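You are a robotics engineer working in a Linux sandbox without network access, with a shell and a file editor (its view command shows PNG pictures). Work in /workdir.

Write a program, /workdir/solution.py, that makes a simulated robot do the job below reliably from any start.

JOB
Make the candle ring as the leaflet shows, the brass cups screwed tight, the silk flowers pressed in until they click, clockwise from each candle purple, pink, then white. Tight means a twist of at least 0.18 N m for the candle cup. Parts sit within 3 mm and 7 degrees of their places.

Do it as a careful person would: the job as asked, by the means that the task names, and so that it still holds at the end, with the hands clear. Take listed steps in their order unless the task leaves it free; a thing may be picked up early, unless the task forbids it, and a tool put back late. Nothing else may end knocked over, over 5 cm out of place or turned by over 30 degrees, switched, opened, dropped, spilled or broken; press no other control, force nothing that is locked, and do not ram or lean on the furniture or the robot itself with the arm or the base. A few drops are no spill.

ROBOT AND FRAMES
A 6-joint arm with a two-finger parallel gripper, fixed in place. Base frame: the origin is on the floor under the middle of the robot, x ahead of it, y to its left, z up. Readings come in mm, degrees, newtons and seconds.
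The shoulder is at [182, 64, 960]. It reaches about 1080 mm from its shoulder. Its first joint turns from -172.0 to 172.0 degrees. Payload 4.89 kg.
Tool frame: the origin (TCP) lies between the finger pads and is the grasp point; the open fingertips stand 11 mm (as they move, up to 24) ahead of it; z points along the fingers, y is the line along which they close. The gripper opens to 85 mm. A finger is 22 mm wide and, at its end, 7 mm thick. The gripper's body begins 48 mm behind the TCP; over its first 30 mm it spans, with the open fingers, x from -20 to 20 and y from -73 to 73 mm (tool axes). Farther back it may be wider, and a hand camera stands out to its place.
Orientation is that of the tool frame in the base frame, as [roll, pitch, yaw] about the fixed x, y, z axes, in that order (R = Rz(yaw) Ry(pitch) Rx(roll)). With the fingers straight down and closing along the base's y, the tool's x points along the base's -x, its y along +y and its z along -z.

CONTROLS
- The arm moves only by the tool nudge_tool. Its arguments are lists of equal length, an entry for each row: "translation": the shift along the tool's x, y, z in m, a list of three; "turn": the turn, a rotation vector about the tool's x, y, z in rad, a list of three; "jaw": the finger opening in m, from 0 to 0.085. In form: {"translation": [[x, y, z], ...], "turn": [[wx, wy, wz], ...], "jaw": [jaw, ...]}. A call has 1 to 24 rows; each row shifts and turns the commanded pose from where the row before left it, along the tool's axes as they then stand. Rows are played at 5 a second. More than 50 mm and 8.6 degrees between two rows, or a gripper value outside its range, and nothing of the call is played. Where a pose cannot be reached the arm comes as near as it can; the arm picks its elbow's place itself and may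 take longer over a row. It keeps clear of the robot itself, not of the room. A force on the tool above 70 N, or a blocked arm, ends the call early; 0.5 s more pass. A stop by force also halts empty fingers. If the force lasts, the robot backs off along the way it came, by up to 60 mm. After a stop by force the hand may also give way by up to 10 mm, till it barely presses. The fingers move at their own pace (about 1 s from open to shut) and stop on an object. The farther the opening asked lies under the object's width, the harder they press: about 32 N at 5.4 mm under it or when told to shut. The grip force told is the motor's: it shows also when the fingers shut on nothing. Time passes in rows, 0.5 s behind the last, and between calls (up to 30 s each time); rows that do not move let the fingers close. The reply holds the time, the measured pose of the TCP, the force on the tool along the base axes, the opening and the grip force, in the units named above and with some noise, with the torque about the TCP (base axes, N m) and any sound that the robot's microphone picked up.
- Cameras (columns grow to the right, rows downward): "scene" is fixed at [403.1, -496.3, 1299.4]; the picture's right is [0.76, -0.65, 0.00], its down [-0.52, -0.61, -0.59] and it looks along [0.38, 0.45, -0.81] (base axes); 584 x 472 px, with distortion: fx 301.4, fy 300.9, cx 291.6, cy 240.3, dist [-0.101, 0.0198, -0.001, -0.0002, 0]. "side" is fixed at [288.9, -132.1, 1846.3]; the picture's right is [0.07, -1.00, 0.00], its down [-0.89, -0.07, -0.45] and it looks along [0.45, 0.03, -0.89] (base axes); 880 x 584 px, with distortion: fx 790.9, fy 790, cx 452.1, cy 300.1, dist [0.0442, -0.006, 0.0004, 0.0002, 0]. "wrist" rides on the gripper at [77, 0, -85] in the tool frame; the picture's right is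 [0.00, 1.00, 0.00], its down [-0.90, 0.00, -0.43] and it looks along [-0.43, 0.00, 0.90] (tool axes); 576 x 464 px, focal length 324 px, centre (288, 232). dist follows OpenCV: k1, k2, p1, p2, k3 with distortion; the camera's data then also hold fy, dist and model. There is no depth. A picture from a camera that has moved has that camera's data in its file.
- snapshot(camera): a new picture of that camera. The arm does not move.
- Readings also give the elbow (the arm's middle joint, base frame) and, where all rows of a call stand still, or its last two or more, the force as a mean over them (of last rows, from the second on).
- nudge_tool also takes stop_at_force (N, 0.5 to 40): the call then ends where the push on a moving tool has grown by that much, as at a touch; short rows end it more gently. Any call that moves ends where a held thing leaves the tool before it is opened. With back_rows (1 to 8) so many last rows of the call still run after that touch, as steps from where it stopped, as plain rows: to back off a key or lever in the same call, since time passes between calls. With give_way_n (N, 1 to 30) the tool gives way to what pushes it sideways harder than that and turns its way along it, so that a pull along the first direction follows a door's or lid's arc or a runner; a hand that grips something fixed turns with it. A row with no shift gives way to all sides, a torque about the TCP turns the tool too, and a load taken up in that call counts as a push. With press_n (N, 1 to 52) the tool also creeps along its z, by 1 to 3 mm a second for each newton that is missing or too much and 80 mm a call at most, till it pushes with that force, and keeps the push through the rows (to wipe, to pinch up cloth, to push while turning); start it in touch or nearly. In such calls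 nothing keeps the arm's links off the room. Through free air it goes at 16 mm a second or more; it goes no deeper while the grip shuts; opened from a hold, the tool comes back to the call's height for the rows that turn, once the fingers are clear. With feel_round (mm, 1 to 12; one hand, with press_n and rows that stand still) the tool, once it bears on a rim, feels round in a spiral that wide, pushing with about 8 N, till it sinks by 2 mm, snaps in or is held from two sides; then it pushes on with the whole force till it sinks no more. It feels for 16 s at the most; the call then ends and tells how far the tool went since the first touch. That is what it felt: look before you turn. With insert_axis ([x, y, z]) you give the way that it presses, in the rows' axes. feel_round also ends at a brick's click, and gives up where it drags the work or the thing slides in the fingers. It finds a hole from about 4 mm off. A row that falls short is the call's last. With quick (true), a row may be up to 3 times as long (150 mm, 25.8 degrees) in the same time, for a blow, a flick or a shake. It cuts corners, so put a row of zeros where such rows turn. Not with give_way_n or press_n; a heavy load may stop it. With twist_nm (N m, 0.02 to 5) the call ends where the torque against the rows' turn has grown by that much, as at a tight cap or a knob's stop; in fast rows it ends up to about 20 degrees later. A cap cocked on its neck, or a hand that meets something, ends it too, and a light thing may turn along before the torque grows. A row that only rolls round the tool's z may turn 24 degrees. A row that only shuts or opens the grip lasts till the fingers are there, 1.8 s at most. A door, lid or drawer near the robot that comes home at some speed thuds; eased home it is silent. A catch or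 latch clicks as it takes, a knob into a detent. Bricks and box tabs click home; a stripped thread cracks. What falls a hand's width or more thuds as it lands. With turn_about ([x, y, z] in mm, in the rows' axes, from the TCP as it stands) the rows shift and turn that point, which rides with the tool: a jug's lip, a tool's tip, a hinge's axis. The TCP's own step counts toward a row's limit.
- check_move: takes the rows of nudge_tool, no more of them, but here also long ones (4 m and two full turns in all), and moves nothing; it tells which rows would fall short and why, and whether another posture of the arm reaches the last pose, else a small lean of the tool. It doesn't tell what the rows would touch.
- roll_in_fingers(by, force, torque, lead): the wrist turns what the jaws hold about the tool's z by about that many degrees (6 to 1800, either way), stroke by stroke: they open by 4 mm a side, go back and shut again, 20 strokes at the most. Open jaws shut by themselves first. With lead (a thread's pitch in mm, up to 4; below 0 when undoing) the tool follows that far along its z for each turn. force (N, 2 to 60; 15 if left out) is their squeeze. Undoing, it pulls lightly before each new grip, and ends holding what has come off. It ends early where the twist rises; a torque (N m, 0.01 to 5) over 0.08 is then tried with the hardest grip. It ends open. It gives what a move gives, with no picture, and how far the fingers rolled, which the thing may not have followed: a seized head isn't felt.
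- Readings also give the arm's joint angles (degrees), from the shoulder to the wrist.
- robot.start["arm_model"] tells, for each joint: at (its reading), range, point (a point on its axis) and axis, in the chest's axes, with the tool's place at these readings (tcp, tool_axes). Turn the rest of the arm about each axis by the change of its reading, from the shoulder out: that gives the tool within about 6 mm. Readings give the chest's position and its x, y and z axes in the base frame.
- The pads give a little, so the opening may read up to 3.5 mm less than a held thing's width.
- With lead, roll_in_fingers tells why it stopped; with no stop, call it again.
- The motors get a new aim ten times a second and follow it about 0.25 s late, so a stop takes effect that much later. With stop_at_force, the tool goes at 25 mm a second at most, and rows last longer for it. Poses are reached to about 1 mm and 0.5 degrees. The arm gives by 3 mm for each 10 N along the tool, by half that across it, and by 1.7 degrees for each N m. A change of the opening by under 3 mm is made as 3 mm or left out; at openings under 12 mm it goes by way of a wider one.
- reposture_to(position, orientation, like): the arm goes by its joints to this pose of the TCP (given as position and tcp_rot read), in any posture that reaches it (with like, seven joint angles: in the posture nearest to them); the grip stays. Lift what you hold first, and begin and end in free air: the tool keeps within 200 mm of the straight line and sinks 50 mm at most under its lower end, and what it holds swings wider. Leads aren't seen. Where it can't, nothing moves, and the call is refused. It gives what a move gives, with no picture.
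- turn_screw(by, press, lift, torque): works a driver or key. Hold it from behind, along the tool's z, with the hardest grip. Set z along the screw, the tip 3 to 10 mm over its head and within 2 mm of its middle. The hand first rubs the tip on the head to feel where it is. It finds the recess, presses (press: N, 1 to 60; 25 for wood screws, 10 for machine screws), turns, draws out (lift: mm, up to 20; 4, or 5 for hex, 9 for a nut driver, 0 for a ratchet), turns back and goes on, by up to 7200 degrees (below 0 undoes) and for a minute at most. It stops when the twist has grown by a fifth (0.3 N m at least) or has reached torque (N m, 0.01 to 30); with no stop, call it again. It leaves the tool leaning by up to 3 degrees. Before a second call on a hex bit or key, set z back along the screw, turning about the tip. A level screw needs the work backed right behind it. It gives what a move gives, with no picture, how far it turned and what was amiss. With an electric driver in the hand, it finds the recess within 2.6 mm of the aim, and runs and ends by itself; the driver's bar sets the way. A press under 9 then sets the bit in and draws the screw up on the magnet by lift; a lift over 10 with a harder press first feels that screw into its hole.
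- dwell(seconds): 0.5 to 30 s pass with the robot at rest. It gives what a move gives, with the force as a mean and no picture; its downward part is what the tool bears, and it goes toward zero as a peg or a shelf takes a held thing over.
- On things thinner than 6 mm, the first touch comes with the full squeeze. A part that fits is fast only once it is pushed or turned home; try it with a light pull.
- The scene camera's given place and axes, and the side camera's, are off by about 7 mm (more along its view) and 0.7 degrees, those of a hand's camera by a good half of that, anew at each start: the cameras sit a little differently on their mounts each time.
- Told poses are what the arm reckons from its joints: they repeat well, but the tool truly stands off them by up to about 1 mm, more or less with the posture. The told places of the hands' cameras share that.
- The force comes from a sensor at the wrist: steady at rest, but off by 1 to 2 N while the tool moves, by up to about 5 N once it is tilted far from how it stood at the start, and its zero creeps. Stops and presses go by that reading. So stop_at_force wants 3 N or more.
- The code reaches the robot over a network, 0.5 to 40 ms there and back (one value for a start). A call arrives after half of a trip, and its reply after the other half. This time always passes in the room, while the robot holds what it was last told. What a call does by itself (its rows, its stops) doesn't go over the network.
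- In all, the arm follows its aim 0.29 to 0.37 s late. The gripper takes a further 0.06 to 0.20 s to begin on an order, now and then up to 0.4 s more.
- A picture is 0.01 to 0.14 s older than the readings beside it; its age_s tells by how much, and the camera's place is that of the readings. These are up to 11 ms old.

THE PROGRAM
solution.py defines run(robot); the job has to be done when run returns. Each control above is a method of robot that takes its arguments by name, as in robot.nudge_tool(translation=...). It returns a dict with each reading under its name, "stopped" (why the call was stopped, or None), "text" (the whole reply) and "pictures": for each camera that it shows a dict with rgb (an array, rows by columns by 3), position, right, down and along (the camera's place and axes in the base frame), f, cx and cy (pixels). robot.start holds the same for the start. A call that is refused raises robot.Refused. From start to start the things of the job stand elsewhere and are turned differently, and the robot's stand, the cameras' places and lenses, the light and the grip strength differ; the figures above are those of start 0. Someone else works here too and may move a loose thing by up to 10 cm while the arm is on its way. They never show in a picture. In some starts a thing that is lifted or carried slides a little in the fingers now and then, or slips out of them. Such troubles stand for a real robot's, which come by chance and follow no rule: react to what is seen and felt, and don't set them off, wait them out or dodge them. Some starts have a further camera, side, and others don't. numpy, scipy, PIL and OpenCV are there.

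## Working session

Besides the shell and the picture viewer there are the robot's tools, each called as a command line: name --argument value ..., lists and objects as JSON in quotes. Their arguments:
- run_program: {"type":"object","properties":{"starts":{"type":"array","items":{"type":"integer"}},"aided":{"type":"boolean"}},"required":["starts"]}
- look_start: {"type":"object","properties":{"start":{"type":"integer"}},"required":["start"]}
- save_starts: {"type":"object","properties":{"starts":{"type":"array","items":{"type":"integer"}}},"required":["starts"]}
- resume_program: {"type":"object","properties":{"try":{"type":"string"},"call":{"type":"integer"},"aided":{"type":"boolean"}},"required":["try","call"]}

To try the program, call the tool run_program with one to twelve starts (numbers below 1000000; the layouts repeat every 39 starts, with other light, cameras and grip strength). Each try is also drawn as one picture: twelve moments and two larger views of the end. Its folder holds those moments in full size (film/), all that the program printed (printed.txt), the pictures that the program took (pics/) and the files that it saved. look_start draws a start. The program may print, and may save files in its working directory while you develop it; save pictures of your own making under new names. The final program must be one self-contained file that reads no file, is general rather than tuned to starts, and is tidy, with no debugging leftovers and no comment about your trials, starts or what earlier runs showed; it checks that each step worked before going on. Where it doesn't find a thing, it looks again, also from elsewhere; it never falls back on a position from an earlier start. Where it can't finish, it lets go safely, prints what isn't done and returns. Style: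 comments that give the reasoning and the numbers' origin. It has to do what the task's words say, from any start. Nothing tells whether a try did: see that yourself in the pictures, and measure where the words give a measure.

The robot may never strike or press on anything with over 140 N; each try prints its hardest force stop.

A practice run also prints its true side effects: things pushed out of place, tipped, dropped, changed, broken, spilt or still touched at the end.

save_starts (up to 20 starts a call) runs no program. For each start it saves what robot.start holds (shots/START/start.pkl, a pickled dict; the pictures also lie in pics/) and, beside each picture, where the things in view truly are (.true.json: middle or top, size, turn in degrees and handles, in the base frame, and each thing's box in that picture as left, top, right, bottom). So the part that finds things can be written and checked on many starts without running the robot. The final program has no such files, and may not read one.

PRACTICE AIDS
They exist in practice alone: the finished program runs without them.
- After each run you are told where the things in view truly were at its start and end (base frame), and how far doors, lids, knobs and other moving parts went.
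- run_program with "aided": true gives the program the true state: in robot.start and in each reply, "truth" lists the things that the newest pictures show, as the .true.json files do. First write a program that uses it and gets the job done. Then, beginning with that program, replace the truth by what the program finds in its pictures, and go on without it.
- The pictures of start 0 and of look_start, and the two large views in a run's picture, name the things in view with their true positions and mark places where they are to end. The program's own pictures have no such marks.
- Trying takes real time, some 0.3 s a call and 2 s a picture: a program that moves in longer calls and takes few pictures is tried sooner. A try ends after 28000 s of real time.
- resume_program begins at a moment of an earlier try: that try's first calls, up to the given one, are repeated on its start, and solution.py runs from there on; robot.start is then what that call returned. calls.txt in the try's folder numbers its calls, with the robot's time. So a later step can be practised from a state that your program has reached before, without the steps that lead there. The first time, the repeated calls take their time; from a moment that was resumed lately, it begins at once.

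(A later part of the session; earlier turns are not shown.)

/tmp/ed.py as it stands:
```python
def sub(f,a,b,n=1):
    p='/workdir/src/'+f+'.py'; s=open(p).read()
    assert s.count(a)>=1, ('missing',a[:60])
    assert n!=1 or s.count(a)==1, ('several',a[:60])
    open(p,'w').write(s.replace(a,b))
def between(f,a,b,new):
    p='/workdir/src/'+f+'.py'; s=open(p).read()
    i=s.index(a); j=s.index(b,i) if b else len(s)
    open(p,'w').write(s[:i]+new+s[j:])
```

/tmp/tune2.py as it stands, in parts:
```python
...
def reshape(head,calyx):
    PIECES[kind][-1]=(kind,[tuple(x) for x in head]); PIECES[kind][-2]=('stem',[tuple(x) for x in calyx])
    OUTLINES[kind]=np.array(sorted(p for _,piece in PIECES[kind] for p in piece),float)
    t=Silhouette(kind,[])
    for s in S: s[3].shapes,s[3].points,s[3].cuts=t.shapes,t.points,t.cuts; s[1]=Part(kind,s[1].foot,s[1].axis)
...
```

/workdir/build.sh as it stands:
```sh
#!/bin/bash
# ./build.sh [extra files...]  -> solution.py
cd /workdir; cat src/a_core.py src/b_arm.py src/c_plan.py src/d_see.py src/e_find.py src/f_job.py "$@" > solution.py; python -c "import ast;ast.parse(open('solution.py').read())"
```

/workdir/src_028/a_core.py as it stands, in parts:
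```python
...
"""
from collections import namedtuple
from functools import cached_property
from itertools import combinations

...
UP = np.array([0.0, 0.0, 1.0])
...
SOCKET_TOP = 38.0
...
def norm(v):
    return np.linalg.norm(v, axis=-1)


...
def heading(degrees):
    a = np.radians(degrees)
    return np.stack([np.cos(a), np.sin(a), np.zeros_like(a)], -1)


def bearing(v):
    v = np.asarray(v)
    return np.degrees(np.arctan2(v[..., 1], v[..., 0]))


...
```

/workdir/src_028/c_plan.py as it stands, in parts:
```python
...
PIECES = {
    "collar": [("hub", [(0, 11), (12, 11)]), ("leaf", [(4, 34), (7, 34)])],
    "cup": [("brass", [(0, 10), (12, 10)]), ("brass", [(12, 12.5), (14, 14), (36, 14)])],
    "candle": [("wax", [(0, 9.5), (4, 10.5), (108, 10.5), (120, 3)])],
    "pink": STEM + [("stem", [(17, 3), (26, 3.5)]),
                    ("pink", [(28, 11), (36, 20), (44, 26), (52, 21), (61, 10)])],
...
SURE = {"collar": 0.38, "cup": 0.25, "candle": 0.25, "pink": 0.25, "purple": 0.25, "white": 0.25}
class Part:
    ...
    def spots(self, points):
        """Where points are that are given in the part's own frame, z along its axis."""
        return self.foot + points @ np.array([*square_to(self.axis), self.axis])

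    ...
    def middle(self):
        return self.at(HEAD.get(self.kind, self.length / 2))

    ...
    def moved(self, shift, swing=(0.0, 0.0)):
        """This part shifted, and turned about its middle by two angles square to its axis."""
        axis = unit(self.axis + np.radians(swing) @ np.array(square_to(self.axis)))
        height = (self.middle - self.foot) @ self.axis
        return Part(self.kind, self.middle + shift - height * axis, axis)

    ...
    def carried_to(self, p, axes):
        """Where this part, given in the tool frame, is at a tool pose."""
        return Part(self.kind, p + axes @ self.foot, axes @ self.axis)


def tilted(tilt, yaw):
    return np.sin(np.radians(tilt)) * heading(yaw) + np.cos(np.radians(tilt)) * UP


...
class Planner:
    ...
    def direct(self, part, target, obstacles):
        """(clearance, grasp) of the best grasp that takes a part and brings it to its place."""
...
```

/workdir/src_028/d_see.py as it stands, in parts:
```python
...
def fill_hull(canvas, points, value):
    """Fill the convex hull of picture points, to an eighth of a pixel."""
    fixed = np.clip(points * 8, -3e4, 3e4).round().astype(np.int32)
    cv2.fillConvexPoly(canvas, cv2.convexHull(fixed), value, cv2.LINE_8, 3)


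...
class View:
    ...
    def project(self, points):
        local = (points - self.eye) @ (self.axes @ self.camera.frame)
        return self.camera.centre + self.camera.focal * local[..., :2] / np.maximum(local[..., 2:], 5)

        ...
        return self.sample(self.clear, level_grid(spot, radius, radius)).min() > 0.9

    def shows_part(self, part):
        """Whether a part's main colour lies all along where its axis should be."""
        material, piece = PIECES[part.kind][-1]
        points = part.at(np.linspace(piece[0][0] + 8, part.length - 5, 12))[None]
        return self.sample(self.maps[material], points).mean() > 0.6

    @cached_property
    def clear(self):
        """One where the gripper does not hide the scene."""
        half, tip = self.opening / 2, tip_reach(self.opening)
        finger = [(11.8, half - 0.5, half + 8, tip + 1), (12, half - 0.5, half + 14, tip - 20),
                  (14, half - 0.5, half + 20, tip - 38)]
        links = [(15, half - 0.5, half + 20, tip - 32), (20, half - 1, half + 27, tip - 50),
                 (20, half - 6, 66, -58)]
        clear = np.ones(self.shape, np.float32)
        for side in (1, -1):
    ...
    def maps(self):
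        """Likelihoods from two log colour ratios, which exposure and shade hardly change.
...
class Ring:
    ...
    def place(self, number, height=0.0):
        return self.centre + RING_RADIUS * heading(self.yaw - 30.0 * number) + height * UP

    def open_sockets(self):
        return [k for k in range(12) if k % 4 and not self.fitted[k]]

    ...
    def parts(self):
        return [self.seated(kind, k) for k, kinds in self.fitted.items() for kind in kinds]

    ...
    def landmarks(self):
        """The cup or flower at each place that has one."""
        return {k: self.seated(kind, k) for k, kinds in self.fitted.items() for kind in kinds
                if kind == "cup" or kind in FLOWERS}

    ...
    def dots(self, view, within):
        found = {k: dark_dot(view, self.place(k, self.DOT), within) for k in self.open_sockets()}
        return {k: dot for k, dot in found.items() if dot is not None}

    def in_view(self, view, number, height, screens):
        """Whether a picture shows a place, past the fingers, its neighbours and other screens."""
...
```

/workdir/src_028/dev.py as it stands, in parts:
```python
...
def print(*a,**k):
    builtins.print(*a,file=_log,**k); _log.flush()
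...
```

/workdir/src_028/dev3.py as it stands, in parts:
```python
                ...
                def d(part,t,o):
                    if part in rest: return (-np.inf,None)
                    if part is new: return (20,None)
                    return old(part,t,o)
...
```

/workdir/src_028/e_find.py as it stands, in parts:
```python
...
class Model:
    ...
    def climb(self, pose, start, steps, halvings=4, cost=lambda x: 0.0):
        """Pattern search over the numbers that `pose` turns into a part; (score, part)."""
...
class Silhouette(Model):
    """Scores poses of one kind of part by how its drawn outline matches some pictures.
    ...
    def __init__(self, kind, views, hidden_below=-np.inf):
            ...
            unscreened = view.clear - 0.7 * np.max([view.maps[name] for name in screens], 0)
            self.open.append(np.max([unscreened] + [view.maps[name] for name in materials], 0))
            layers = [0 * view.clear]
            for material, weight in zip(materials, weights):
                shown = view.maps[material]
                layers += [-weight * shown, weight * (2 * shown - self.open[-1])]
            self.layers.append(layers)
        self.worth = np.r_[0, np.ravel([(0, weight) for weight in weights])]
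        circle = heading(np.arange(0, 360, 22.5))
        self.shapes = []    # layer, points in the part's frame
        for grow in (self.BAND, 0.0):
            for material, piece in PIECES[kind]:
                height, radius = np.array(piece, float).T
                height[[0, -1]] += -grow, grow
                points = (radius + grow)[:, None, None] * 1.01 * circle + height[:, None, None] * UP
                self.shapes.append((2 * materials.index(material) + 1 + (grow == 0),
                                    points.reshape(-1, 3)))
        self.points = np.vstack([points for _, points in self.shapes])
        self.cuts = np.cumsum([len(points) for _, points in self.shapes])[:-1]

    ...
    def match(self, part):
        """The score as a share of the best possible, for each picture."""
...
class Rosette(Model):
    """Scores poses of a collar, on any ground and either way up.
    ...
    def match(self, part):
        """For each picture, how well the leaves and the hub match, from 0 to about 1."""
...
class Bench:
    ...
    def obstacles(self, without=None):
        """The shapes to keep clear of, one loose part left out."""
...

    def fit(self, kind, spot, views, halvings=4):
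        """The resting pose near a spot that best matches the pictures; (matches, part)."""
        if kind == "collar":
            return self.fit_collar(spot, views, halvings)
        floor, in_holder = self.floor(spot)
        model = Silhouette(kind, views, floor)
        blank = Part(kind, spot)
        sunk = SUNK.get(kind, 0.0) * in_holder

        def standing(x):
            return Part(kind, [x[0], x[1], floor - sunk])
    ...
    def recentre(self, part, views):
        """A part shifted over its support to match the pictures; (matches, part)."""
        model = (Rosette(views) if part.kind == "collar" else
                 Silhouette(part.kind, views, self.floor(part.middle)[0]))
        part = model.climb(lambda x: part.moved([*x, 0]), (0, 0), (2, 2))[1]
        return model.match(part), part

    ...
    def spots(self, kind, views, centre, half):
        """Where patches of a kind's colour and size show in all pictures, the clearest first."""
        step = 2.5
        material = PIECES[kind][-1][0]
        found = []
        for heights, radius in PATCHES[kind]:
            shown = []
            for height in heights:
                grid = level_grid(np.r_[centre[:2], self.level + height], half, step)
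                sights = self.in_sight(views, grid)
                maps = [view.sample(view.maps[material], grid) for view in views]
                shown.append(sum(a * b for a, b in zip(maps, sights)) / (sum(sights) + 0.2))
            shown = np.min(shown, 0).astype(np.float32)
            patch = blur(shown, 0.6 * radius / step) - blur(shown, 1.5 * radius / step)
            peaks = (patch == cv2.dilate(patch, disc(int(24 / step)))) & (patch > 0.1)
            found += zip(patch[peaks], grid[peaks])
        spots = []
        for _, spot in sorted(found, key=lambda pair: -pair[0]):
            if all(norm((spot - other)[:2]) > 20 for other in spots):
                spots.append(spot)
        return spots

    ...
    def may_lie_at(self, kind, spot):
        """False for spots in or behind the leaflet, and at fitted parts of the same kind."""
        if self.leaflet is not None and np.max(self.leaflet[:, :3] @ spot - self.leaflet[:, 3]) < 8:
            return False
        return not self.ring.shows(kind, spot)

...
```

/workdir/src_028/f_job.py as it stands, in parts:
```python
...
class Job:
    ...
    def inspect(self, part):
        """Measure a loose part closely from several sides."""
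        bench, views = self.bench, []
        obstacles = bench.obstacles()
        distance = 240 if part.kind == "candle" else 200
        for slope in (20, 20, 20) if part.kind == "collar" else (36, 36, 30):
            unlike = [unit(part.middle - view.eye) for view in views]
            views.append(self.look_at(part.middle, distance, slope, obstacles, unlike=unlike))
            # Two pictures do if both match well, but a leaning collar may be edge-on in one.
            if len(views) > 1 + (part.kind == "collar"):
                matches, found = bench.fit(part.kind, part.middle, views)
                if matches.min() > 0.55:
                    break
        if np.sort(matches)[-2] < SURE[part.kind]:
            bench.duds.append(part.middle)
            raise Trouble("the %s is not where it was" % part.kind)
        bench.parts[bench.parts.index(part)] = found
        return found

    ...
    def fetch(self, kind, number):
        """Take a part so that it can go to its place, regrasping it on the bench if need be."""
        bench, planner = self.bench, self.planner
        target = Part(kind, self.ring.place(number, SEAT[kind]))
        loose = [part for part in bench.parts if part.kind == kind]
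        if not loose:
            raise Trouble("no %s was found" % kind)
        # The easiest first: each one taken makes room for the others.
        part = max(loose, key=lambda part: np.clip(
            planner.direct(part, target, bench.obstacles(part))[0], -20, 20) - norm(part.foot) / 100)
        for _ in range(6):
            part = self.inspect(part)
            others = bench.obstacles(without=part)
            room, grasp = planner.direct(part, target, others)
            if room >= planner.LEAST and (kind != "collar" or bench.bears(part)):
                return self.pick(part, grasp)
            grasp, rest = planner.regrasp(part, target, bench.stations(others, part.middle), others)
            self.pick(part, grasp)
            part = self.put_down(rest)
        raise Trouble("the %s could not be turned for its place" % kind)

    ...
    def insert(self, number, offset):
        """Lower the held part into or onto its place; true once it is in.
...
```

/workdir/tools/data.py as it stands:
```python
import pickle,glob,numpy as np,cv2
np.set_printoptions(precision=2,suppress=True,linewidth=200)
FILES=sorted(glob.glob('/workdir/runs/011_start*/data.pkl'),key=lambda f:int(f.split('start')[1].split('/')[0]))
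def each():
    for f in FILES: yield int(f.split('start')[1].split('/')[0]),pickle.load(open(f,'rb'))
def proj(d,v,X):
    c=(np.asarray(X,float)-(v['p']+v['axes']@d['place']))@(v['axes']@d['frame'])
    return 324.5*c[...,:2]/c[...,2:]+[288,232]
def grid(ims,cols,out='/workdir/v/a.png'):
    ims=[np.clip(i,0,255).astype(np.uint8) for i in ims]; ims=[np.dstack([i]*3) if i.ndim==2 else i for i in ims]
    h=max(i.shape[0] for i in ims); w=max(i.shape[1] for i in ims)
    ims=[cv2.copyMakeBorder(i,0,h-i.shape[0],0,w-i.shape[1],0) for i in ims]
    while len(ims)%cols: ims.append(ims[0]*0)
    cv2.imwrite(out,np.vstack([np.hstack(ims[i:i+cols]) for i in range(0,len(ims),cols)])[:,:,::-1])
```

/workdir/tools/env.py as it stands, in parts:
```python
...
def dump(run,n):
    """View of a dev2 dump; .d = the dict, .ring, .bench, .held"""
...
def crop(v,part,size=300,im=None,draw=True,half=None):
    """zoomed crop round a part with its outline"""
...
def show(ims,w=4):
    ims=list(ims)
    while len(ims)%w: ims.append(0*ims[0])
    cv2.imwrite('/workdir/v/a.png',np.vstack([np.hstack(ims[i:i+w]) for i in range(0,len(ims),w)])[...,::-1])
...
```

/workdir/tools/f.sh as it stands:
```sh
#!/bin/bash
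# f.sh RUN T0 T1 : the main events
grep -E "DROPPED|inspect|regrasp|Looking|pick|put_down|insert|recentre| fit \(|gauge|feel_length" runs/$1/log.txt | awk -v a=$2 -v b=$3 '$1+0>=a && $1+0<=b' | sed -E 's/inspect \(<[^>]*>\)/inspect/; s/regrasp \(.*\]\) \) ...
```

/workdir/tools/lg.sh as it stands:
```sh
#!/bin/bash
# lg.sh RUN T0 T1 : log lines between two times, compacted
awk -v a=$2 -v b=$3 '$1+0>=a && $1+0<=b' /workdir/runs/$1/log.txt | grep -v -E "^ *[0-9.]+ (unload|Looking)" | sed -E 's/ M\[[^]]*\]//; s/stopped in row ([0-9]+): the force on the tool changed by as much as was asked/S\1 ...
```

View /workdir/runs/028_start1021/film.png

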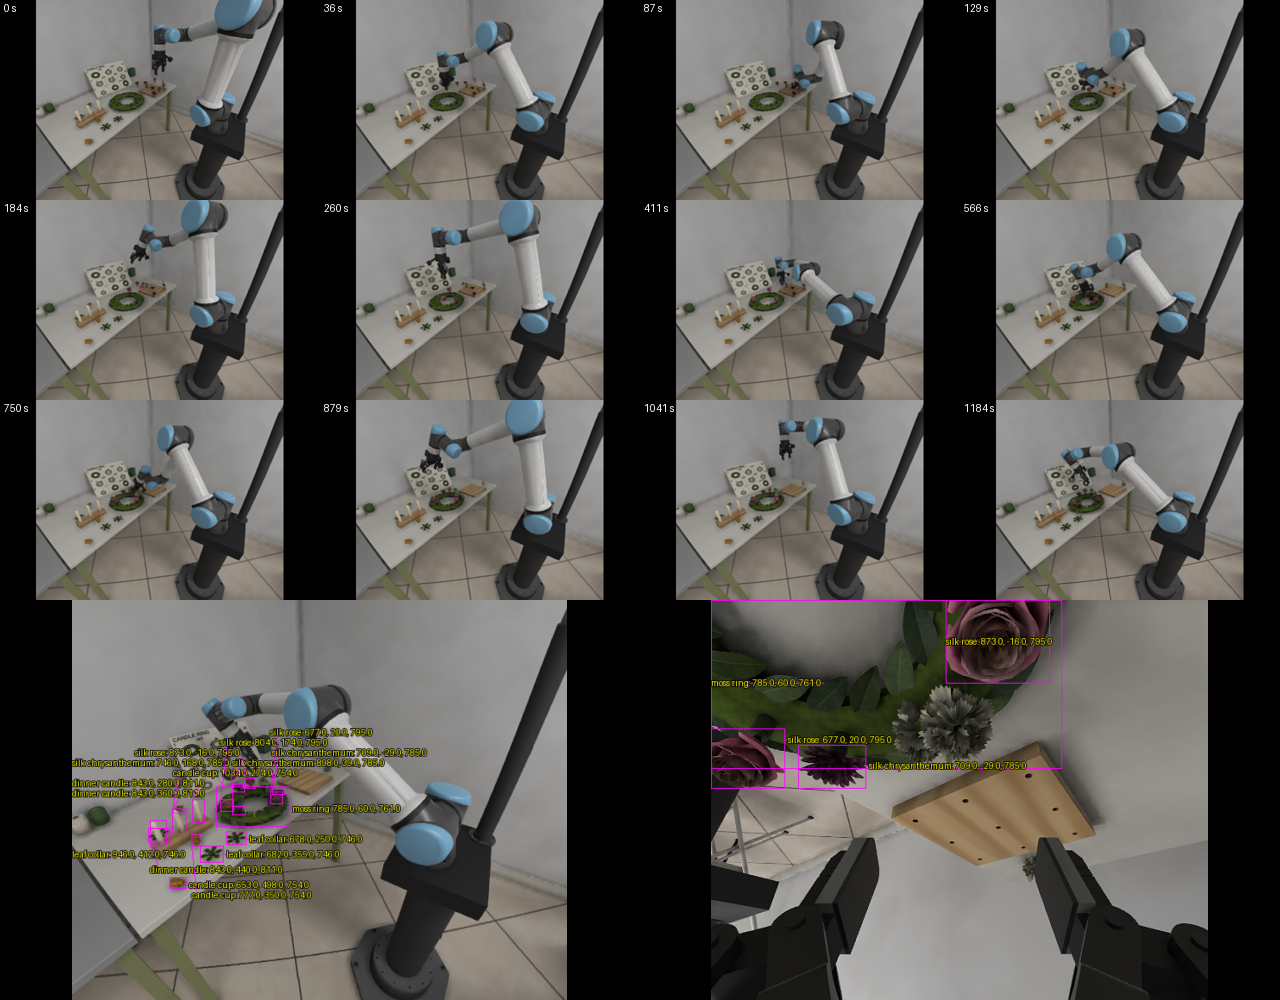

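```bash
cd /workdir && cat tools/env.py | head -60; tools/lg.sh 028_start1021 673 812 260 | grep -E "survey|insert|track|follow|touch|inspect"
```

```text
import sys,os; sys.path.insert(0,'/workdir/tools')
from data import *
exec(compile(''.join(open(f'/workdir/src/{n}.py').read() for n in ('a_core','b_arm','c_plan','d_see','e_find')),'all','exec'))
def camera_of(d):
    v=d['views'][0]; c=Camera(v['cam'],v['p'],v['axes']); c.place=d['place']; return c
def views_of(d,c,*tags): return [View(c,v['rgb'],v['p'],v['axes'],v['width']) for v in d['views'] if v['tag'] in tags or not tags]
def view_pkl(f,c=None):
    p=pickle.load(open(f,'rb')); c=c or Camera(p,p['tcp'],p['R']); return View(c,p['rgb'],p['tcp'],p['R'],p['width'])
COL=dict(green=(0,200,0),brass=(255,220,0),wood=(130,80,30),wax=(0,200,255),pink=(255,90,150),purple=(130,0,220),white=(255,255,255))
def classes(v):
    im=sum(v.maps[k][...,None]*np.array(c) for k,c in COL.items()); im[v.clear==0]=v.rgb[v.clear==0]*1.5+[40,0,0]
    return im

NAME=dict(collar='collar',cup='cup',candle='dinner',pink='rose',purple='chrys')
def setup(d):
    c=camera_of(d); T=[t for t in d['truth'] if 'ring' in t['name']][0]; r=Ring(np.array(T['centre'],float)-[0,0,21])
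    v=views_of(d,c,'ring')[0]; g=np.mean([v.sample(v.rgb.astype(np.float32),level_grid(r.centre,25,2)).mean((0,1)) for v in views_of(d,c,'ring')],0); c.grey=g/g[1]
    calibrate(c,r,views_of(d,c,'ring')); return c,r

def dump(run,n):
    """View of a dev2 dump; .d = the dict, .ring, .bench, .held"""
    d=pickle.load(open(f'/workdir/runs/{run}/v{n:03d}.pkl','rb'))
    c=Camera.__new__(Camera); c.focal=np.array([324.5,324.5]); c.centre=np.array([288.,232.]); 
    if 'focal' in d: c.focal,c.centre=d['focal'],d['centre']
    c.place,c.frame,c.grey=d['place'],d['frame'],d['grey']
    v=View(c,cv2.imdecode(d['png'],1),d['p'],d['axes'],d['width']); v.d=d; v.n=n
    v.held=None if d['held'] is None else Part(*d['held'])
    v.ring=v.bench=None
    if d['ring'] is not None:
        v.ring=Ring(d['ring'][0]); v.ring.yaw=d['ring'][1]; v.ring.fitted=d['ring'][2]
    if d['bench'] is not None:
        b=v.bench=Bench(v.ring); b.parts=[Part(*p) for p in d['bench'][0]]; b.holders,b.leaflet,b.extent=d['bench'][1:4]
    return v
def crop(v,part,size=300,im=None,draw=True,half=None):
    """zoomed crop round a part with its outline"""
    im=(v.rgb if im is None else im).clip(0,255).astype(np.uint8)
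    c=v.project(part.at(part.length/2)); r=half or max(part.length,60)*0.75*v.camera.focal[0]/max((part.middle-v.eye)@(v.axes@v.camera.frame)[:,2],20)
    s=size/2/r; M=np.array([[s,0,size/2-s*c[0]],[0,s,size/2-s*c[1]]])
    out=cv2.warpAffine(im,M,(size,size),flags=cv2.INTER_CUBIC)
    if draw:
        circle=heading(np.arange(0,360,10)); F=np.array([*square_to(part.axis),part.axis])
        for m,piece in PIECES[part.kind]:
            pts=np.vstack([r_*circle+h*UP for h,r_ in piece])@F+part.foot
            px=v.project(pts)@M[:,:2].T+M[:,2]
            cv2.polylines(out,[cv2.convexHull((px*8).round().astype(np.int32))],True,(0,255,255),1,cv2.LINE_AA,3)
    cv2.putText(out,str(getattr(v,'n','')),(3,14),0,0.5,(255,0,0),1)
    return out

def ccrop(v,part,size=300,half=55,im=None):
    """crop with a collar's dish and hub drawn"""
    im=(v.rgb*1.3 if im is None else im).clip(0,255).astype(np.uint8)
    c=v.project(part.middle); r=half*v.camera.focal[0]/max((part.middle-v.eye)@(v.axes@v.camera.frame)[:,2],20)
    s=size/2/r; M=np.array([[s,0,size/2-s*c[0]],[0,s,size/2-s*c[1]]])
    out=cv2.warpAffine(im,M,(size,size),flags=cv2.INTER_CUBIC)
    circle=heading(np.arange(0,360,10)); F=np.array([*square_to(part.axis),part.axis])
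    for h,r_,col in ((12,11,(255,0,0)),(0,11,(0,100,255)),(6.7,37,(0,255,255))):
        px=v.project((r_*circle+h*UP)@F+part.foot)@M[:,:2].T+M[:,2]
        cv2.polylines(out,[(px*8).round().astype(np.int32)],True,col,1,cv2.LINE_AA,3)
    cv2.putText(out,str(getattr(v,'n','')),(3,14),0,0.5,(255,0,0),1)
    return out
 697.0 track (V85) -> True [795.3 40. ] 2.37 
 697.0 follow (V85) 
 697.0 survey ((V83 V84 V85 V86 V87 V88) ) -> True V89 0.73<candle [842.8 280. 747.4] t0.0 y0> 0.69<candle [842.3 440. 747.4] t0.0 y0> 0.62<candle [840.8 358.5 747.4] t0.0 y0> 0.72<collar [678.3 248. 739.4] t0.0 y0> 0.70<collar [681.8 353. 739.4] t0.0 y0> 0.51
 710.5 inspect (<white [ 814.8 -264.5 745.4] t0.0 y0>) -> <white [ 814.8 -264. 745.4] t0.0 y0> V91 
 730.5 track (V93 <white [792.5 34.7 928.5] t50.1 y90>) -> True [796. 39.] 2.53 
 734.7 track (V94 <white [800.8 -76.6 809.8] t0.3 y86>) -> True [795.6 36. ] 3.22 
 743.2 touch ([ -0. -0. -27.] 3.50 1.50) -> True [794.3 -78.6 828. ] F[-1.3, 1.0, -1.0] w51.2 ['S10'] 
 750.2 insert (3 0) -> True 
 761.9 inspect (<white [810.3 -64.3 798.7] t108.0 y-172>) -> <white [801.3 -73.5 761.4] t0.0 y0> V96 
 774.8 touch ([ 9.18 11.86 -25.98] 4 5.00) -> True [791.7 -83.5 829.9] F[-0.5, 0.6, -0.4] w68.0 ['S4'] 
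 796.4 track (V100) -> True [795.5 40.1] 2.34 
 796.4 follow (V100) 
 796.4 survey ((V98 V99 V100 V101 V102 V103) ) -> True V104 0.74<candle [841. 280.1 747.4] t0.0 y0> 0.72<candle [841. 358.6 747.4] t0.0 y0> 0.72<candle [843. 440.6 747.4] t0.0 y0> 0.72<collar [679. 249.1 739.4] t0.0 y0> 0.71<collar [681.5 354.1 739.4] t0.0 y0>
 811.2 inspect (<white [762.5 -69.4 761.4] t0.0 y0>) -> <white [799. -73.9 761.4] t0.0 y0> V107 
```

```bash
cd /workdir && cat > /tmp/a.py <<'E'
exec(open('tools/env.py').read())
ims=[]
for n in (90,91,93,94,95,96,97,100):
    v=dump('028_start1021',n); ims.append(cv2.resize((v.rgb*1.3).clip(0,255).astype(np.uint8),None,fx=.8,fy=.8))
show(ims,4)
E
python /tmp/a.py && echo ok; grep -E "survey" runs/028_start1021/log.txt | sed -E 's/[0-9.]+<(candle|collar|cup)[^>]*>//g; s/holders.*//' | tr -s ' ' | cut -c1-330 | tail -12; sed -n '/743.2 touch/,/750.2 insert/p' runs/028_start1021/log.txt | cut -c1-330
```

```text
ok
 287.3 survey ((V37 V38 V39 V40 V41 V42) ) -> True V43 0.57<pink [807.7 54.3 786.4] t125.0 y-24> 0.78<purple [ 733.6 -262.2 745.4] t0.0 y0> 0.78<purple [ 653.6 -178.7 745.4] t0.0 y0> 0.38<purple [ 900.2 -344.8 740.8] t52.0 y32> 0.75<white [ 815.1 -264.2 745.4] t0.0 y0> 0.77<white [ 647.6 -341.7 745.4] t0.0 y0> 0.73<white [ 729. 
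 449.5 survey ((V55 V56 V57 V58 V59 V60) ) -> True V61 0.75<purple [ 653.6 -178.9 745.4] t0.0 y0> 0.76<purple [ 733.6 -261.9 745.4] t0.0 y0> 0.62<purple [800.6 -9.8 740.4] t44.0 y140> 0.76<white [ 815.6 -264.4 745.4] t0.0 y0> 0.77<white [ 646.1 -341.9 745.4] t0.0 y0> 0.72<white [ 730. -447.4 797. ] t142.0 y160> 
 697.0 survey ((V83 V84 V85 V86 V87 V88) ) -> True V89 0.70<white [ 814.8 -264.5 745.4] t0.0 y0> 0.64<white [810.3 -64.3 798.7] t108.0 y-172> 0.66<white [ 729.1 -445.6 797. ] t142.0 y160> 
 796.4 survey ((V98 V99 V100 V101 V102 V103) ) -> True V104 0.71<white [ 731.3 -447.5 797. ] t142.0 y160> 0.37<white [762.5 -69.4 761.4] t0.0 y0> 
 839.1 survey ((V109 V110 V111 V112 V113 V114) ) -> True V115 0.69<white [ 731.2 -447.4 797. ] t142.0 y160> 0.59<white [802.1 -79.8 763.1] t58.0 y160> 
 881.9 survey ((V119 V120 V121 V122 V123 V124) ) -> True V125 0.67<white [ 730.1 -446.9 796.2] t140.0 y158> 0.50<white [793.7 -64.5 762.4] t43.0 y-174> 
 922.9 survey ((V129 V130 V131 V132 V133 V134) ) -> True V135 0.69<white [ 727.3 -446.4 799.4] t147.0 y154> 0.59<white [800.3 -71.9 762.9] t53.0 y172> 
 967.6 survey ((V139 V140 V141 V142 V143 V144) ) -> True V145 0.63<white [ 731.4 -450.6 793.8] t135.0 y152> 0.51<white [793.7 -64.3 762.4] t43.0 y-174> 
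1008.9 survey ((V149 V150 V151 V152 V153 V154) ) -> True V155 0.71<white [ 728.8 -448.8 796.2] t140.0 y152> 0.58<white [796.9 -74.6 762.6] t48.0 y166> 
1054.7 survey ((V159 V160 V161 V162 V163 V164) ) -> True V165 0.69<white [ 731.4 -447.7 797. ] t142.0 y160> 0.49<white [793.4 -67.7 762.4] t43.0 y180> 
1095.9 survey ((V169 V170 V171 V172 V173 V174) ) -> True V175 0.73<white [ 729.4 -447.1 797. ] t142.0 y160> 0.57<white [798.3 -78.8 762.9] t53.0 y160> 
1158.2 survey ((V179 V180 V181 V182 V183 V184) ) -> True V185 0.70<white [ 731.8 -448. 797. ] t142.0 y160> 0.50<white [817. -42. 762.6] t48.0 y-160> 
 743.2 touch ([ -0.  -0. -27.] 3.50 1.50) -> True [794.3 -78.6 828. ] F[-1.3, 1.0, -1.0] M[-0.14, -0.32, -0.12] w51.2 ['stopped in row 10: the force on the tool changed by as much as was asked'] 
 750.2    reply [795.3 -74.3 813.4] F[-1.8, 1.7, 0.4] M[-0.29, -0.43, -0.15] w51.2 ['the tool went since the first touch: [1.0, 4.3, -14.4]', 'heard: snap', 'stopped in row 2: it sank and bears again, or is held from two sides']
 750.2 feel_for_hole (3 18) -> None [795.3 -74.3 813.4] F[-1.8, 1.7, 0.4] M[-0.29, -0.43, -0.15] w51.2 ['the tool went since the first touch: [1.0, 4.3, -14.4]', 'heard: snap', 'stopped in row 2: it sank and bears again, or is held from two sides'] 
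 750.2 insert (3 0) -> True  
```

View /workdir/v/a.png

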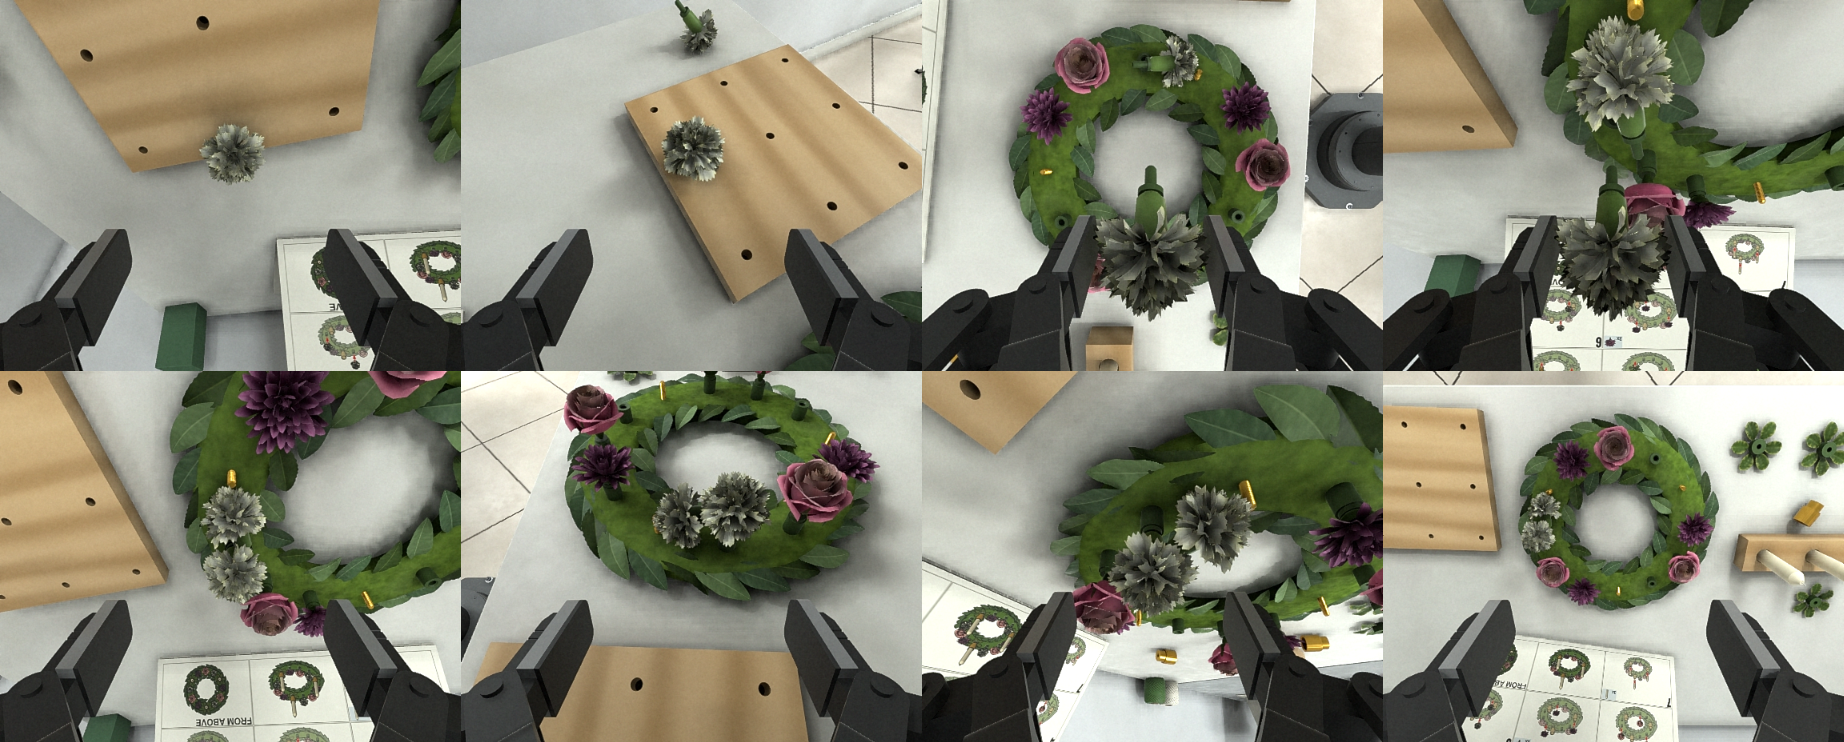

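```bash
cd /workdir && cat > /tmp/e.py <<'E'
import sys; sys.path.insert(0,'tools')
from ed import *
sub('src/a_core.py','from collections import namedtuple\n','from collections import namedtuple\nfrom copy import copy\n')
sub('src/c_plan.py','''def tilted(tilt, yaw):''','''def shells(kind, grow):
    """The material of each piece of a part, and points on its surface in the part's frame."""
    circle = heading(np.arange(0, 360, 22.5))
    for material, piece in PIECES[kind]:
        height, radius = np.array(piece, float).T
        height[[0, -1]] += -grow, grow
        points = (radius + grow)[:, None, None] * 1.01 * circle + height[:, None, None] * UP
        yield material, points.reshape(-1, 3)


def tilted(tilt, yaw):''')
between('src/e_find.py','''        circle = heading(np.arange(0, 360, 22.5))
        self.shapes = []''','''        self.points = np.vstack(''','''        self.shapes = [(2 * materials.index(material) + 1 + (grow == 0), points)
                       for grow in (self.BAND, 0.0) for material, points in shells(kind, grow)]
''')
sub('src/d_see.py','''    @cached_property
    def clear(self):''','''    def without(self, parts):
        """This picture with some known parts blanked out."""
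        if not parts:
            return self
        view = copy(self)
        view.clear = self.clear.copy()
        for part in parts:
            for _, points in shells(part.kind, 2.5):
                fill_hull(view.clear, self.project(part.spots(points)), 0.0)
        view.maps = {name: image * view.clear for name, image in self.maps.items()}
        return view

    @cached_property
    def clear(self):''')
sub('src/e_find.py','''    def fit(self, kind, spot, views, halvings=4):
        """The resting pose near a spot that best matches the pictures; (matches, part)."""
''','''    def loose_only(self, kind, views):
        """Pictures without the fitted parts of a kind, which could pass for a loose one nearby."""
        return [view.without([part for part in self.ring.parts() if part.kind == kind]) for view in views]

    def fit(self, kind, spot, views, halvings=4):
        """The resting pose near a spot that best matches the pictures; (matches, part)."""
        views = self.loose_only(kind, views)
''')
sub('src/e_find.py','''        model = (Rosette(views) if part.kind == "collar" else''','''        views = self.loose_only(part.kind, views)
        model = (Rosette(views) if part.kind == "collar" else''')
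sub('src/e_find.py','''        material = PIECES[kind][-1][0]
        found = []''','''        material, views = PIECES[kind][-1][0], self.loose_only(kind, views)
        found = []''')
sub('src/f_job.py','''        if np.sort(matches)[-2] < SURE[part.kind]:
''','''        if np.sort(matches)[-2] < SURE[part.kind] or not bench.may_lie_at(part.kind, found.middle):
''')
between('src/f_job.py','''        # The easiest first: each one taken''','''        for _ in range(6):
            part = self.inspect''','''        # One that has fallen on the ring goes first, for it is in the way. Else the easiest
        # does: each one taken makes room for the others.
        strays = [part for part in loose if norm((part.middle - self.ring.centre)[:2]) < 175]
        part = max(strays or loose, key=lambda part: np.clip(
            planner.direct(part, target, bench.obstacles(part))[0], -20, 20) - norm(part.foot) / 100)
''')
E
cat tools/ed.py; python /tmp/e.py && ./build.sh && sed -n '/self.worth = /,/def draw/p' src/e_find.py; sed -n '/def fetch/,/raise Trouble("the %s could not/p' src/f_job.py
cat > /tmp/a.py <<'E'
exec(open('tools/env.py').read())
import time
ims=[]
for ns,spot in (((95,96),[768,-70,795]),((105,106,107),[762,-69,800]),((116,117),[765,-65,795])):
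    vs=[dump('028_start1021',n) for n in ns]; b=vs[0].bench
    t=time.time(); m,p=b.fit('white',np.array(spot,float),vs); print(m,p.foot,p.tilt,bearing(p.axis),p.middle,b.may_lie_at('white',p.middle),time.time()-t)
    ims+=[crop(v,p) for v in vs]
show(ims,4)
E
python /tmp/a.py
```

```text
def sub(f,a,b,n=1):
    p='/workdir/src/'+f+'.py'; s=open(p).read()
    assert s.count(a)>=1, ('missing',a[:60])
    assert n!=1 or s.count(a)==1, ('several',a[:60])
    open(p,'w').write(s.replace(a,b))
def between(f,a,b,new):
    p='/workdir/src/'+f+'.py'; s=open(p).read()
    i=s.index(a); j=s.index(b,i) if b else len(s)
    open(p,'w').write(s[:i]+new+s[j:])
    def fetch(self, kind, number):
        """Take a part so that it can go to its place, regrasping it on the bench if need be."""
        bench, planner = self.bench, self.planner
        target = Part(kind, self.ring.place(number, SEAT[kind]))
        loose = [part for part in bench.parts if part.kind == kind]
        if not loose:
            raise Trouble("no %s was found" % kind)
        # The easiest first: each one taken makes room for the others.
        part = max(loose, key=lambda part: np.clip(
            planner.direct(part, target, bench.obstacles(part))[0], -20, 20) - norm(part.foot) / 100)
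        for _ in range(6):
            part = self.inspect(part)
            others = bench.obstacles(without=part)
            room, grasp = planner.direct(part, target, others)
            if room >= planner.LEAST and (kind != "collar" or bench.bears(part)):
                return self.pick(part, grasp)
            grasp, rest = planner.regrasp(part, target, bench.stations(others, part.middle), others)
            self.pick(part, grasp)
            part = self.put_down(rest)
        raise Trouble("the %s could not be turned for its place" % kind)
[0.67 0.69] [801.  -73.5 761.4] 0.0 0.0 [801.  -73.5 804.4] False 0.24149751663208008
[0.62 0.77 0.79] [799.  -74.  761.4] 0.0 0.0 [799.  -74.  804.4] False 0.3059535026550293
[0.74 0.74] [798.5 -74.5 761.4] 0.0 0.0 [798.5 -74.5 804.4] False 0.20030641555786133Traceback (most recent call last):
  File "/tmp/e.py", line 3, in <module>
    sub('src/a_core.py','from collections import namedtuple\n','from collections import namedtuple\nfrom copy import copy\n')
    ~~~^^^^^^^^^^^^^^^^^^^^^^^^^^^^^^^^^^^^^^^^^^^^^^^^^^^^^^^^^^^^^^^^^^^^^^^^^^^^^^^^^^^^^^^^^^^^^^^^^^^^^^^^^^^^^^^^^^^^^^
  File "/workdir/tools/ed.py", line 2, in sub
    p='/workdir/src/'+f+'.py'; s=open(p).read()
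                                 ~~~~^^^
FileNotFoundError: [Errno 2] No such file or directory: '/workdir/src/src/a_core.py.py'
```

```bash
cd /workdir && tools/f.sh 028_start1023 560 900 150 | head -50; echo; tools/f.sh 028_start1045 900 1520 150 | grep -v -E "gauge|pick" | head -60
```

```text
 560.6 pick <G sl30 w52>) w49.1
 564.8 gauge () -> 1.09 V69
 580.9 insert (3 0) -> True 
 592.6 fit (V71 V72)) -> ([0.76 0.74] <white [ 684.9 -255. 745.4] t0.0 y0>) 
 598.7 rec (V73)) -> ([0.58] <white [ 685.9 -255. 745.4] t0.0 y0>) 
 608.5 pick <G sl30 w52>) w50.8
 612.7 gauge () -> 0.65 V74
 635.9 insert (7 0) -> True 
 648.2 fit (V76 V77)) -> ([0.74 0.69] <white [ 691.4 -116. 798.2] t145.0 y-173>) 
 648.2 regrasp -> (<G sl90 w13> <white [ 769. -169.5 741.1] t58.0 y60>) [4.8s]
 659.0 rec (V78)) -> ([0.81] <white [ 690.7 -117. 798.2] t145.0 y-173>) 
 673.3 pick <G sl90 w13>) w12.3
 676.3 DROPPED white at [ 681.2 -132.1 861.5]
 677.9 Looking again: a move was cut short: forced drop.
 716.4 fit (V86 V87)) -> ([0.75 0.69] <white [ 708.6 -113.7 797.2] t142.5 y-169>) 
 716.4 regrasp -> (<G sl90 w13> <white [ 768.7 -171.3 741.1] t58.0 y60>) [4.7s]
 727.7 rec (V88)) -> ([0.82] <white [ 708.6 -113.7 797.2] t142.5 y-169>) 
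 738.6 pick <G sl90 w13>) w12.3
 754.5 put -> <white [ 768.1 -171. 744.8] t58.0 y60> 
 762.9 fit (V89 V90)) -> ([0.75 0.73] <white [ 773.6 -163.4 770.3] t98.8 y35>) 
 768.8 rec (V91)) -> ([0.72] <white [ 773.6 -162.4 770.3] t98.8 y35>) 
 783.0 pick <G sl54 w52>) w50.8
 785.8 gauge () -> 0.78 V92
 791.0 insert (11 0) -> False 
 795.1 gauge () -> 0.00 V94
 804.6 feel_length () 
 809.5 gauge () -> 1.68 V95
 813.2 insert (11 0) -> False 
 817.5 gauge () -> 0.33 V97
 821.6 insert (11 -4.50) -> False 
 825.7 gauge () -> 0.00 V99
 829.8 insert (11 4.50) -> False 
 829.8 Looking again: the white did not go into its place.
 879.8 fit (V108 V109)) -> ([0.73 0.71] <white [ 750.9 -141. 759.2] t85.0 y15>) 
 885.4 rec (V110)) -> ([0.73] <white [ 751.1 -141.5 759.2] t85.0 y15>) 

 910.6 insert (3 0) -> True 
 924.0 fit (V105 V106)) -> ([0.61 0.73] <white [ 844.1 -252. 794.7] t143.1 y-120>) 
 924.0 regrasp -> (<G sl-96 w13> <white [ 724.9 -308.2 740.7] t58.0 y60>) [4.3s]
 937.4 rec (V107)) -> ([0.53] <white [ 845.1 -250. 794.7] t143.1 y-120>) 
 963.1 put -> <white [ 725.5 -307.6 741.6] t58.0 y60> 
 971.0 fit (V108 V109)) -> ([0.48 0.56] <white [ 752.6 -264.9 793.8] t144.4 y97>) 
 976.7 fit (V108 V109 V110)) -> ([0.49 0.56 0.67] <white [ 753. -264.9 794.5] t144.8 y97>) 
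 976.7 regrasp -> (<G sl-96 w13> <white [ 724.9 -308.2 740.7] t58.0 y60>) [4.2s]
 986.4 rec (V111)) -> ([0.68] <white [ 752. -270.2 794.5] t144.8 y97>) 
 986.4 Looking again: the white is not where it was.
1020.8 fit (V119 V120)) -> ([0.67 0.32] <white [ 754.1 -265.5 794.5] t143.7 y103>) 
1025.0 fit (V119 V120 V121)) -> ([0.67 0.32 0.62] <white [ 753. -265.8 794.8] t143.2 y99>) 
1025.0 regrasp -> (<G sl96 w13> <white [ 723.2 -355.3 740.7] t58.0 y60>) [4.4s]
1040.2 rec (V122)) -> ([0.69] <white [ 753.2 -265.8 794.8] t143.2 y99>) 
1061.1 put -> <white [ 723. -354.9 744.4] t58.0 y60> 
1069.4 fit (V123 V124)) -> ([0.53 0.59] <white [ 726. -344.4 779.9] t113.8 y80>) 
1075.4 fit (V123 V124 V125)) -> ([0.55 0.65 0.63] <white [ 728.3 -345.9 773. ] t103.0 y84>) 
1087.2 rec (V126)) -> ([0.6] <white [ 728. -345.7 773. ] t103.0 y84>) 
1103.2 DROPPED white at [612.4 47. 949.4]
1105.3 Looking again: a move was cut short: forced drop.
1138.9 fit (V134 V135)) -> ([0.75 0.65] <white [600.7 11.8 752.5] t76.2 y20>) 
1138.9 regrasp -> (<G sl-84 w13> <white [ 723.2 -280.5 740.7] t58.0 y60>) [4.7s]
1155.1 rec (V136)) -> ([0.62] <white [601.7 11.3 752.5] t76.2 y20>) 
1174.0 put -> <white [ 723.5 -280.9 741.8] t58.0 y60> 
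1182.1 fit (V137 V138)) -> ([0.55 0.62] <white [ 731.2 -274.2 768.9] t97.5 y63>) 
1188.5 rec (V139)) -> ([0.57] <white [ 731.2 -273.7 768.9] t97.5 y63>) 
1217.8 insert (7 0) -> True 
1234.7 fit (V142 V143)) -> ([0.48 0.69] <white [ 836.4 -389.5 795. ] t144.5 y10>) 
1243.4 fit (V142 V143 V144)) -> ([0.48 0.69 0.67] <white [ 836. -389.3 794.8] t144.0 y9>) 
1243.4 regrasp -> (<G sl150 w13> <white [ 721. -330.1 774.3] t105.0 y60>) [5.8s]
1255.5 rec (V145)) -> ([0.44] <white [ 837. -389.3 794.8] t144.0 y9>) 
1278.3 put -> <white [ 721.3 -330.5 775.4] t105.0 y60> 
1286.7 fit (V146 V147)) -> ([0.48 0.74] <white [ 737.9 -302.1 796.3] t149.6 y66>) 
1298.3 fit (V146 V147 V148)) -> ([0.47 0.75 0.61] <white [ 737.7 -303.9 794.8] t145.0 y68>) 
1298.3 regrasp -> (<G sl-110 w52> <white [ 723.6 -310.7 740.7] t58.0 y60>) [4.9s]
1309.9 rec (V149)) -> ([0.49] <white [ 736.7 -308.9 794.8] t145.0 y68>) 
1309.9 Looking again: the white is not where it was.
1343.3 fit (V157 V158)) -> ([0.55 0.61] <white [ 737.7 -303.7 794.5] t144.5 y66>) 
1343.3 regrasp -> (<G sl-100 w52> <white [ 756.4 -211.8 740.7] t58.0 y-90>) [4.7s]
1357.7 rec (V159)) -> ([0.55] <white [ 735.7 -308.4 794.5] t144.5 y66>) 
1357.7 Looking again: the white is not where it was.
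1390.1 fit (V167 V168)) -> ([0.57 0.59] <white [ 738. -303.7 794.1] t144.5 y67>) 
1390.1 regrasp -> (<G sl96 w13> <white [ 741.6 -314.3 740.7] t58.0 y90>) [4.5s]
1400.2 rec (V169)) -> ([0.73] <white [ 737.5 -304.2 794.1] t144.5 y67>) 
1421.8 put -> <white [ 741.6 -314.1 744.7] t58.0 y90> 
1430.1 fit (V170 V171)) -> ([0.6 0.63] <white [ 736.8 -303.1 774.7] t105.5 y117>) 
1430.1 regrasp -> (<G sl96 w13> <white [ 741.6 -299.3 740.7] t58.0 y90>) [4.7s]
1441.6 rec (V172)) -> ([0.62] <white [ 736.8 -302.8 774.7] t105.5 y117>) 
1466.7 put -> <white [ 741.6 -299.3 742.5] t58.0 y90> 
1475.0 fit (V173 V174)) -> ([0.59 0.65] <white [ 741. -286.9 774.3] t105.0 y91>) 
1481.5 rec (V175)) -> ([0.64] <white [ 741.7 -285.9 774.3] t105.0 y91>) 
1510.1 insert (11 0) -> True 
```

```bash
cd /workdir && sed -i -E "s#'src/([a-z_]+)\.py'#'\1'#g" /tmp/e.py && python /tmp/e.py && ./build.sh && python /tmp/a.py; tools/lg.sh 028_start1023 783 832 200 | grep -E "track|hover"
cat > /tmp/b.py <<'E'
exec(open('tools/env.py').read())
ims=[]
for n in (93,96,112):
    v=dump('028_start1023',n); r=v.ring; held=v.held.carried_to(v.p,v.axes)
    exp=[k for k in r.open_sockets() if r.in_view(v,k,r.DOT,[held])]
    print(n,v.d['by'],exp,{k:(d-r.place(k,r.DOT)).round(1) for k,d in r.dots(v,5).items()})
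    im=(v.rgb*1.3).clip(0,255).astype(np.uint8)
    for k,part in r.landmarks().items():
        if r.in_view(v,k,part.middle[2]-r.centre[2],[held]):
            model=Silhouette(part.kind,[v],r.centre[2]+SOCKET_TOP); f=model.climb(lambda x: part.moved([*x,0]),(0,0),(2,2),3)[1]
            print('   ',k,part.kind,model.match(f),(f.foot-part.foot).round(1))
    for k in range(12):
        c=v.project(r.place(k,r.DOT)).round().astype(int); cv2.circle(im,tuple(c.tolist()),5,(255,0,0),1); cv2.putText(im,str(k),tuple((c+6).tolist()),0,.5,(255,255,0))
    ims.append(im)
show(ims,3)
E
cp v/a.png v/b.png; python /tmp/b.py
```

```text
[0.77 0.71] [808.5  -61.73 796.4 ] 104.5 -175.50000000000003 [767.   -65.   785.64] True 0.44400978088378906
[0.73 0.73 0.77] [807.2  -60.01 794.65] 102.0 -172.50000000000003 [765.5  -65.5  785.71] True 0.569425106048584
[0.75 0.81] [807.79 -60.37 794.47] 101.75 -173.00000000000003 [766.   -65.5  785.71] True 0.44475698471069336
 785.8 track (V92 <white [646.4 63.2 929. ] t74.2 y14>) -> True [652.1 60.5] 2.03 
 791.0 hover (<white [749.6 121.5 763.4] t0.0 y0> 46.00 ) -> <S 14.0 [758.2 111.8 810.2] z[-0.5 0.7 -0.5]> 
 791.0 track (V93 <white [749.5 121.2 809.7] t0.2 y139>) -> False [652.1 60.5] 2.03 
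 795.1 track (V94 <white [650. 53.9 929.8] t80.0 y90>) -> True [652.7 60.7] 1.91 
 799.6 hover (<white [ 772.7 -214.3 739.4] t0.0 y0> 30 ) -> <S 1.9 [ 770.3 -227.1 786.2] z[ 0.2 0.8 -0.5]> 
 809.5 track (V95 <white [655.7 56. 929.1] t80.6 y150>) -> True [652.2 61. ] 2.30 
 813.2 hover (<white [749.4 122.5 763.4] t0.0 y0> 46.00 ) -> <S 22.1 [758.7 114.1 811.2] z[-0.6 0.6 -0.5]> 
 813.2 track (V96 <white [748.8 123.3 808.6] t0.3 y12>) -> False [652.2 61. ] 2.30 
 817.5 track (V97 <white [649.9 54.7 929.2] t78.0 y89>) -> True [652.5 60.4] 1.92 
 821.6 hover (<white [750.1 121.2 763.4] t0.0 y0> 46.00 ) -> <S 23.0 [758.8 113.4 811.5] z[-0.6 0.6 -0.5]> 
 821.6 track (V98 <white [750.3 121.3 809.3] t0.1 y-117>) -> False [652.5 60.4] 1.92 
 825.7 track (V99 <white [652.4 54.5 929.4] t77.7 y104>) -> True [652.4 61. ] 2.20 
 829.8 hover (<white [749.7 122.3 763.4] t0.0 y0> 46.00 ) -> <S 21.9 [758.7 114.1 811.3] z[-0.6 0.6 -0.5]> 
 829.8 track (V100 <white [749.2 121.9 809.9] t0.2 y26>) -> False [652.4 61. ] 2.20 
93 ['_fp3', 'new', 'fit_part', 'new', 'insert'] [11] {11: array([0.1, 0.1, 0. ])}
    7 white [0.25] [2.5 0.  0. ]
    9 purple [0.17] [2. 1. 0.]
    10 pink [0.43] [ 6. -8.  0.]
96 ['_fp3', 'new', 'fit_part', 'new', 'insert'] [11] {11: array([ 0.6, -0.7,  0. ])}
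    6 pink [0.77] [12.  -0.5  0. ]
    7 white [0.24] [3. 0. 0.]
    9 purple [0.16] [ 3.  -0.5  0. ]
112 ['_fp3', 'new', 'fit_part', 'new', 'insert'] [11] {11: array([ 0.6, -0.7,  0. ])}
    7 white [0.28] [ 5.5 -1.   0. ]
    9 purple [0.2] [2. 0. 0.]
```

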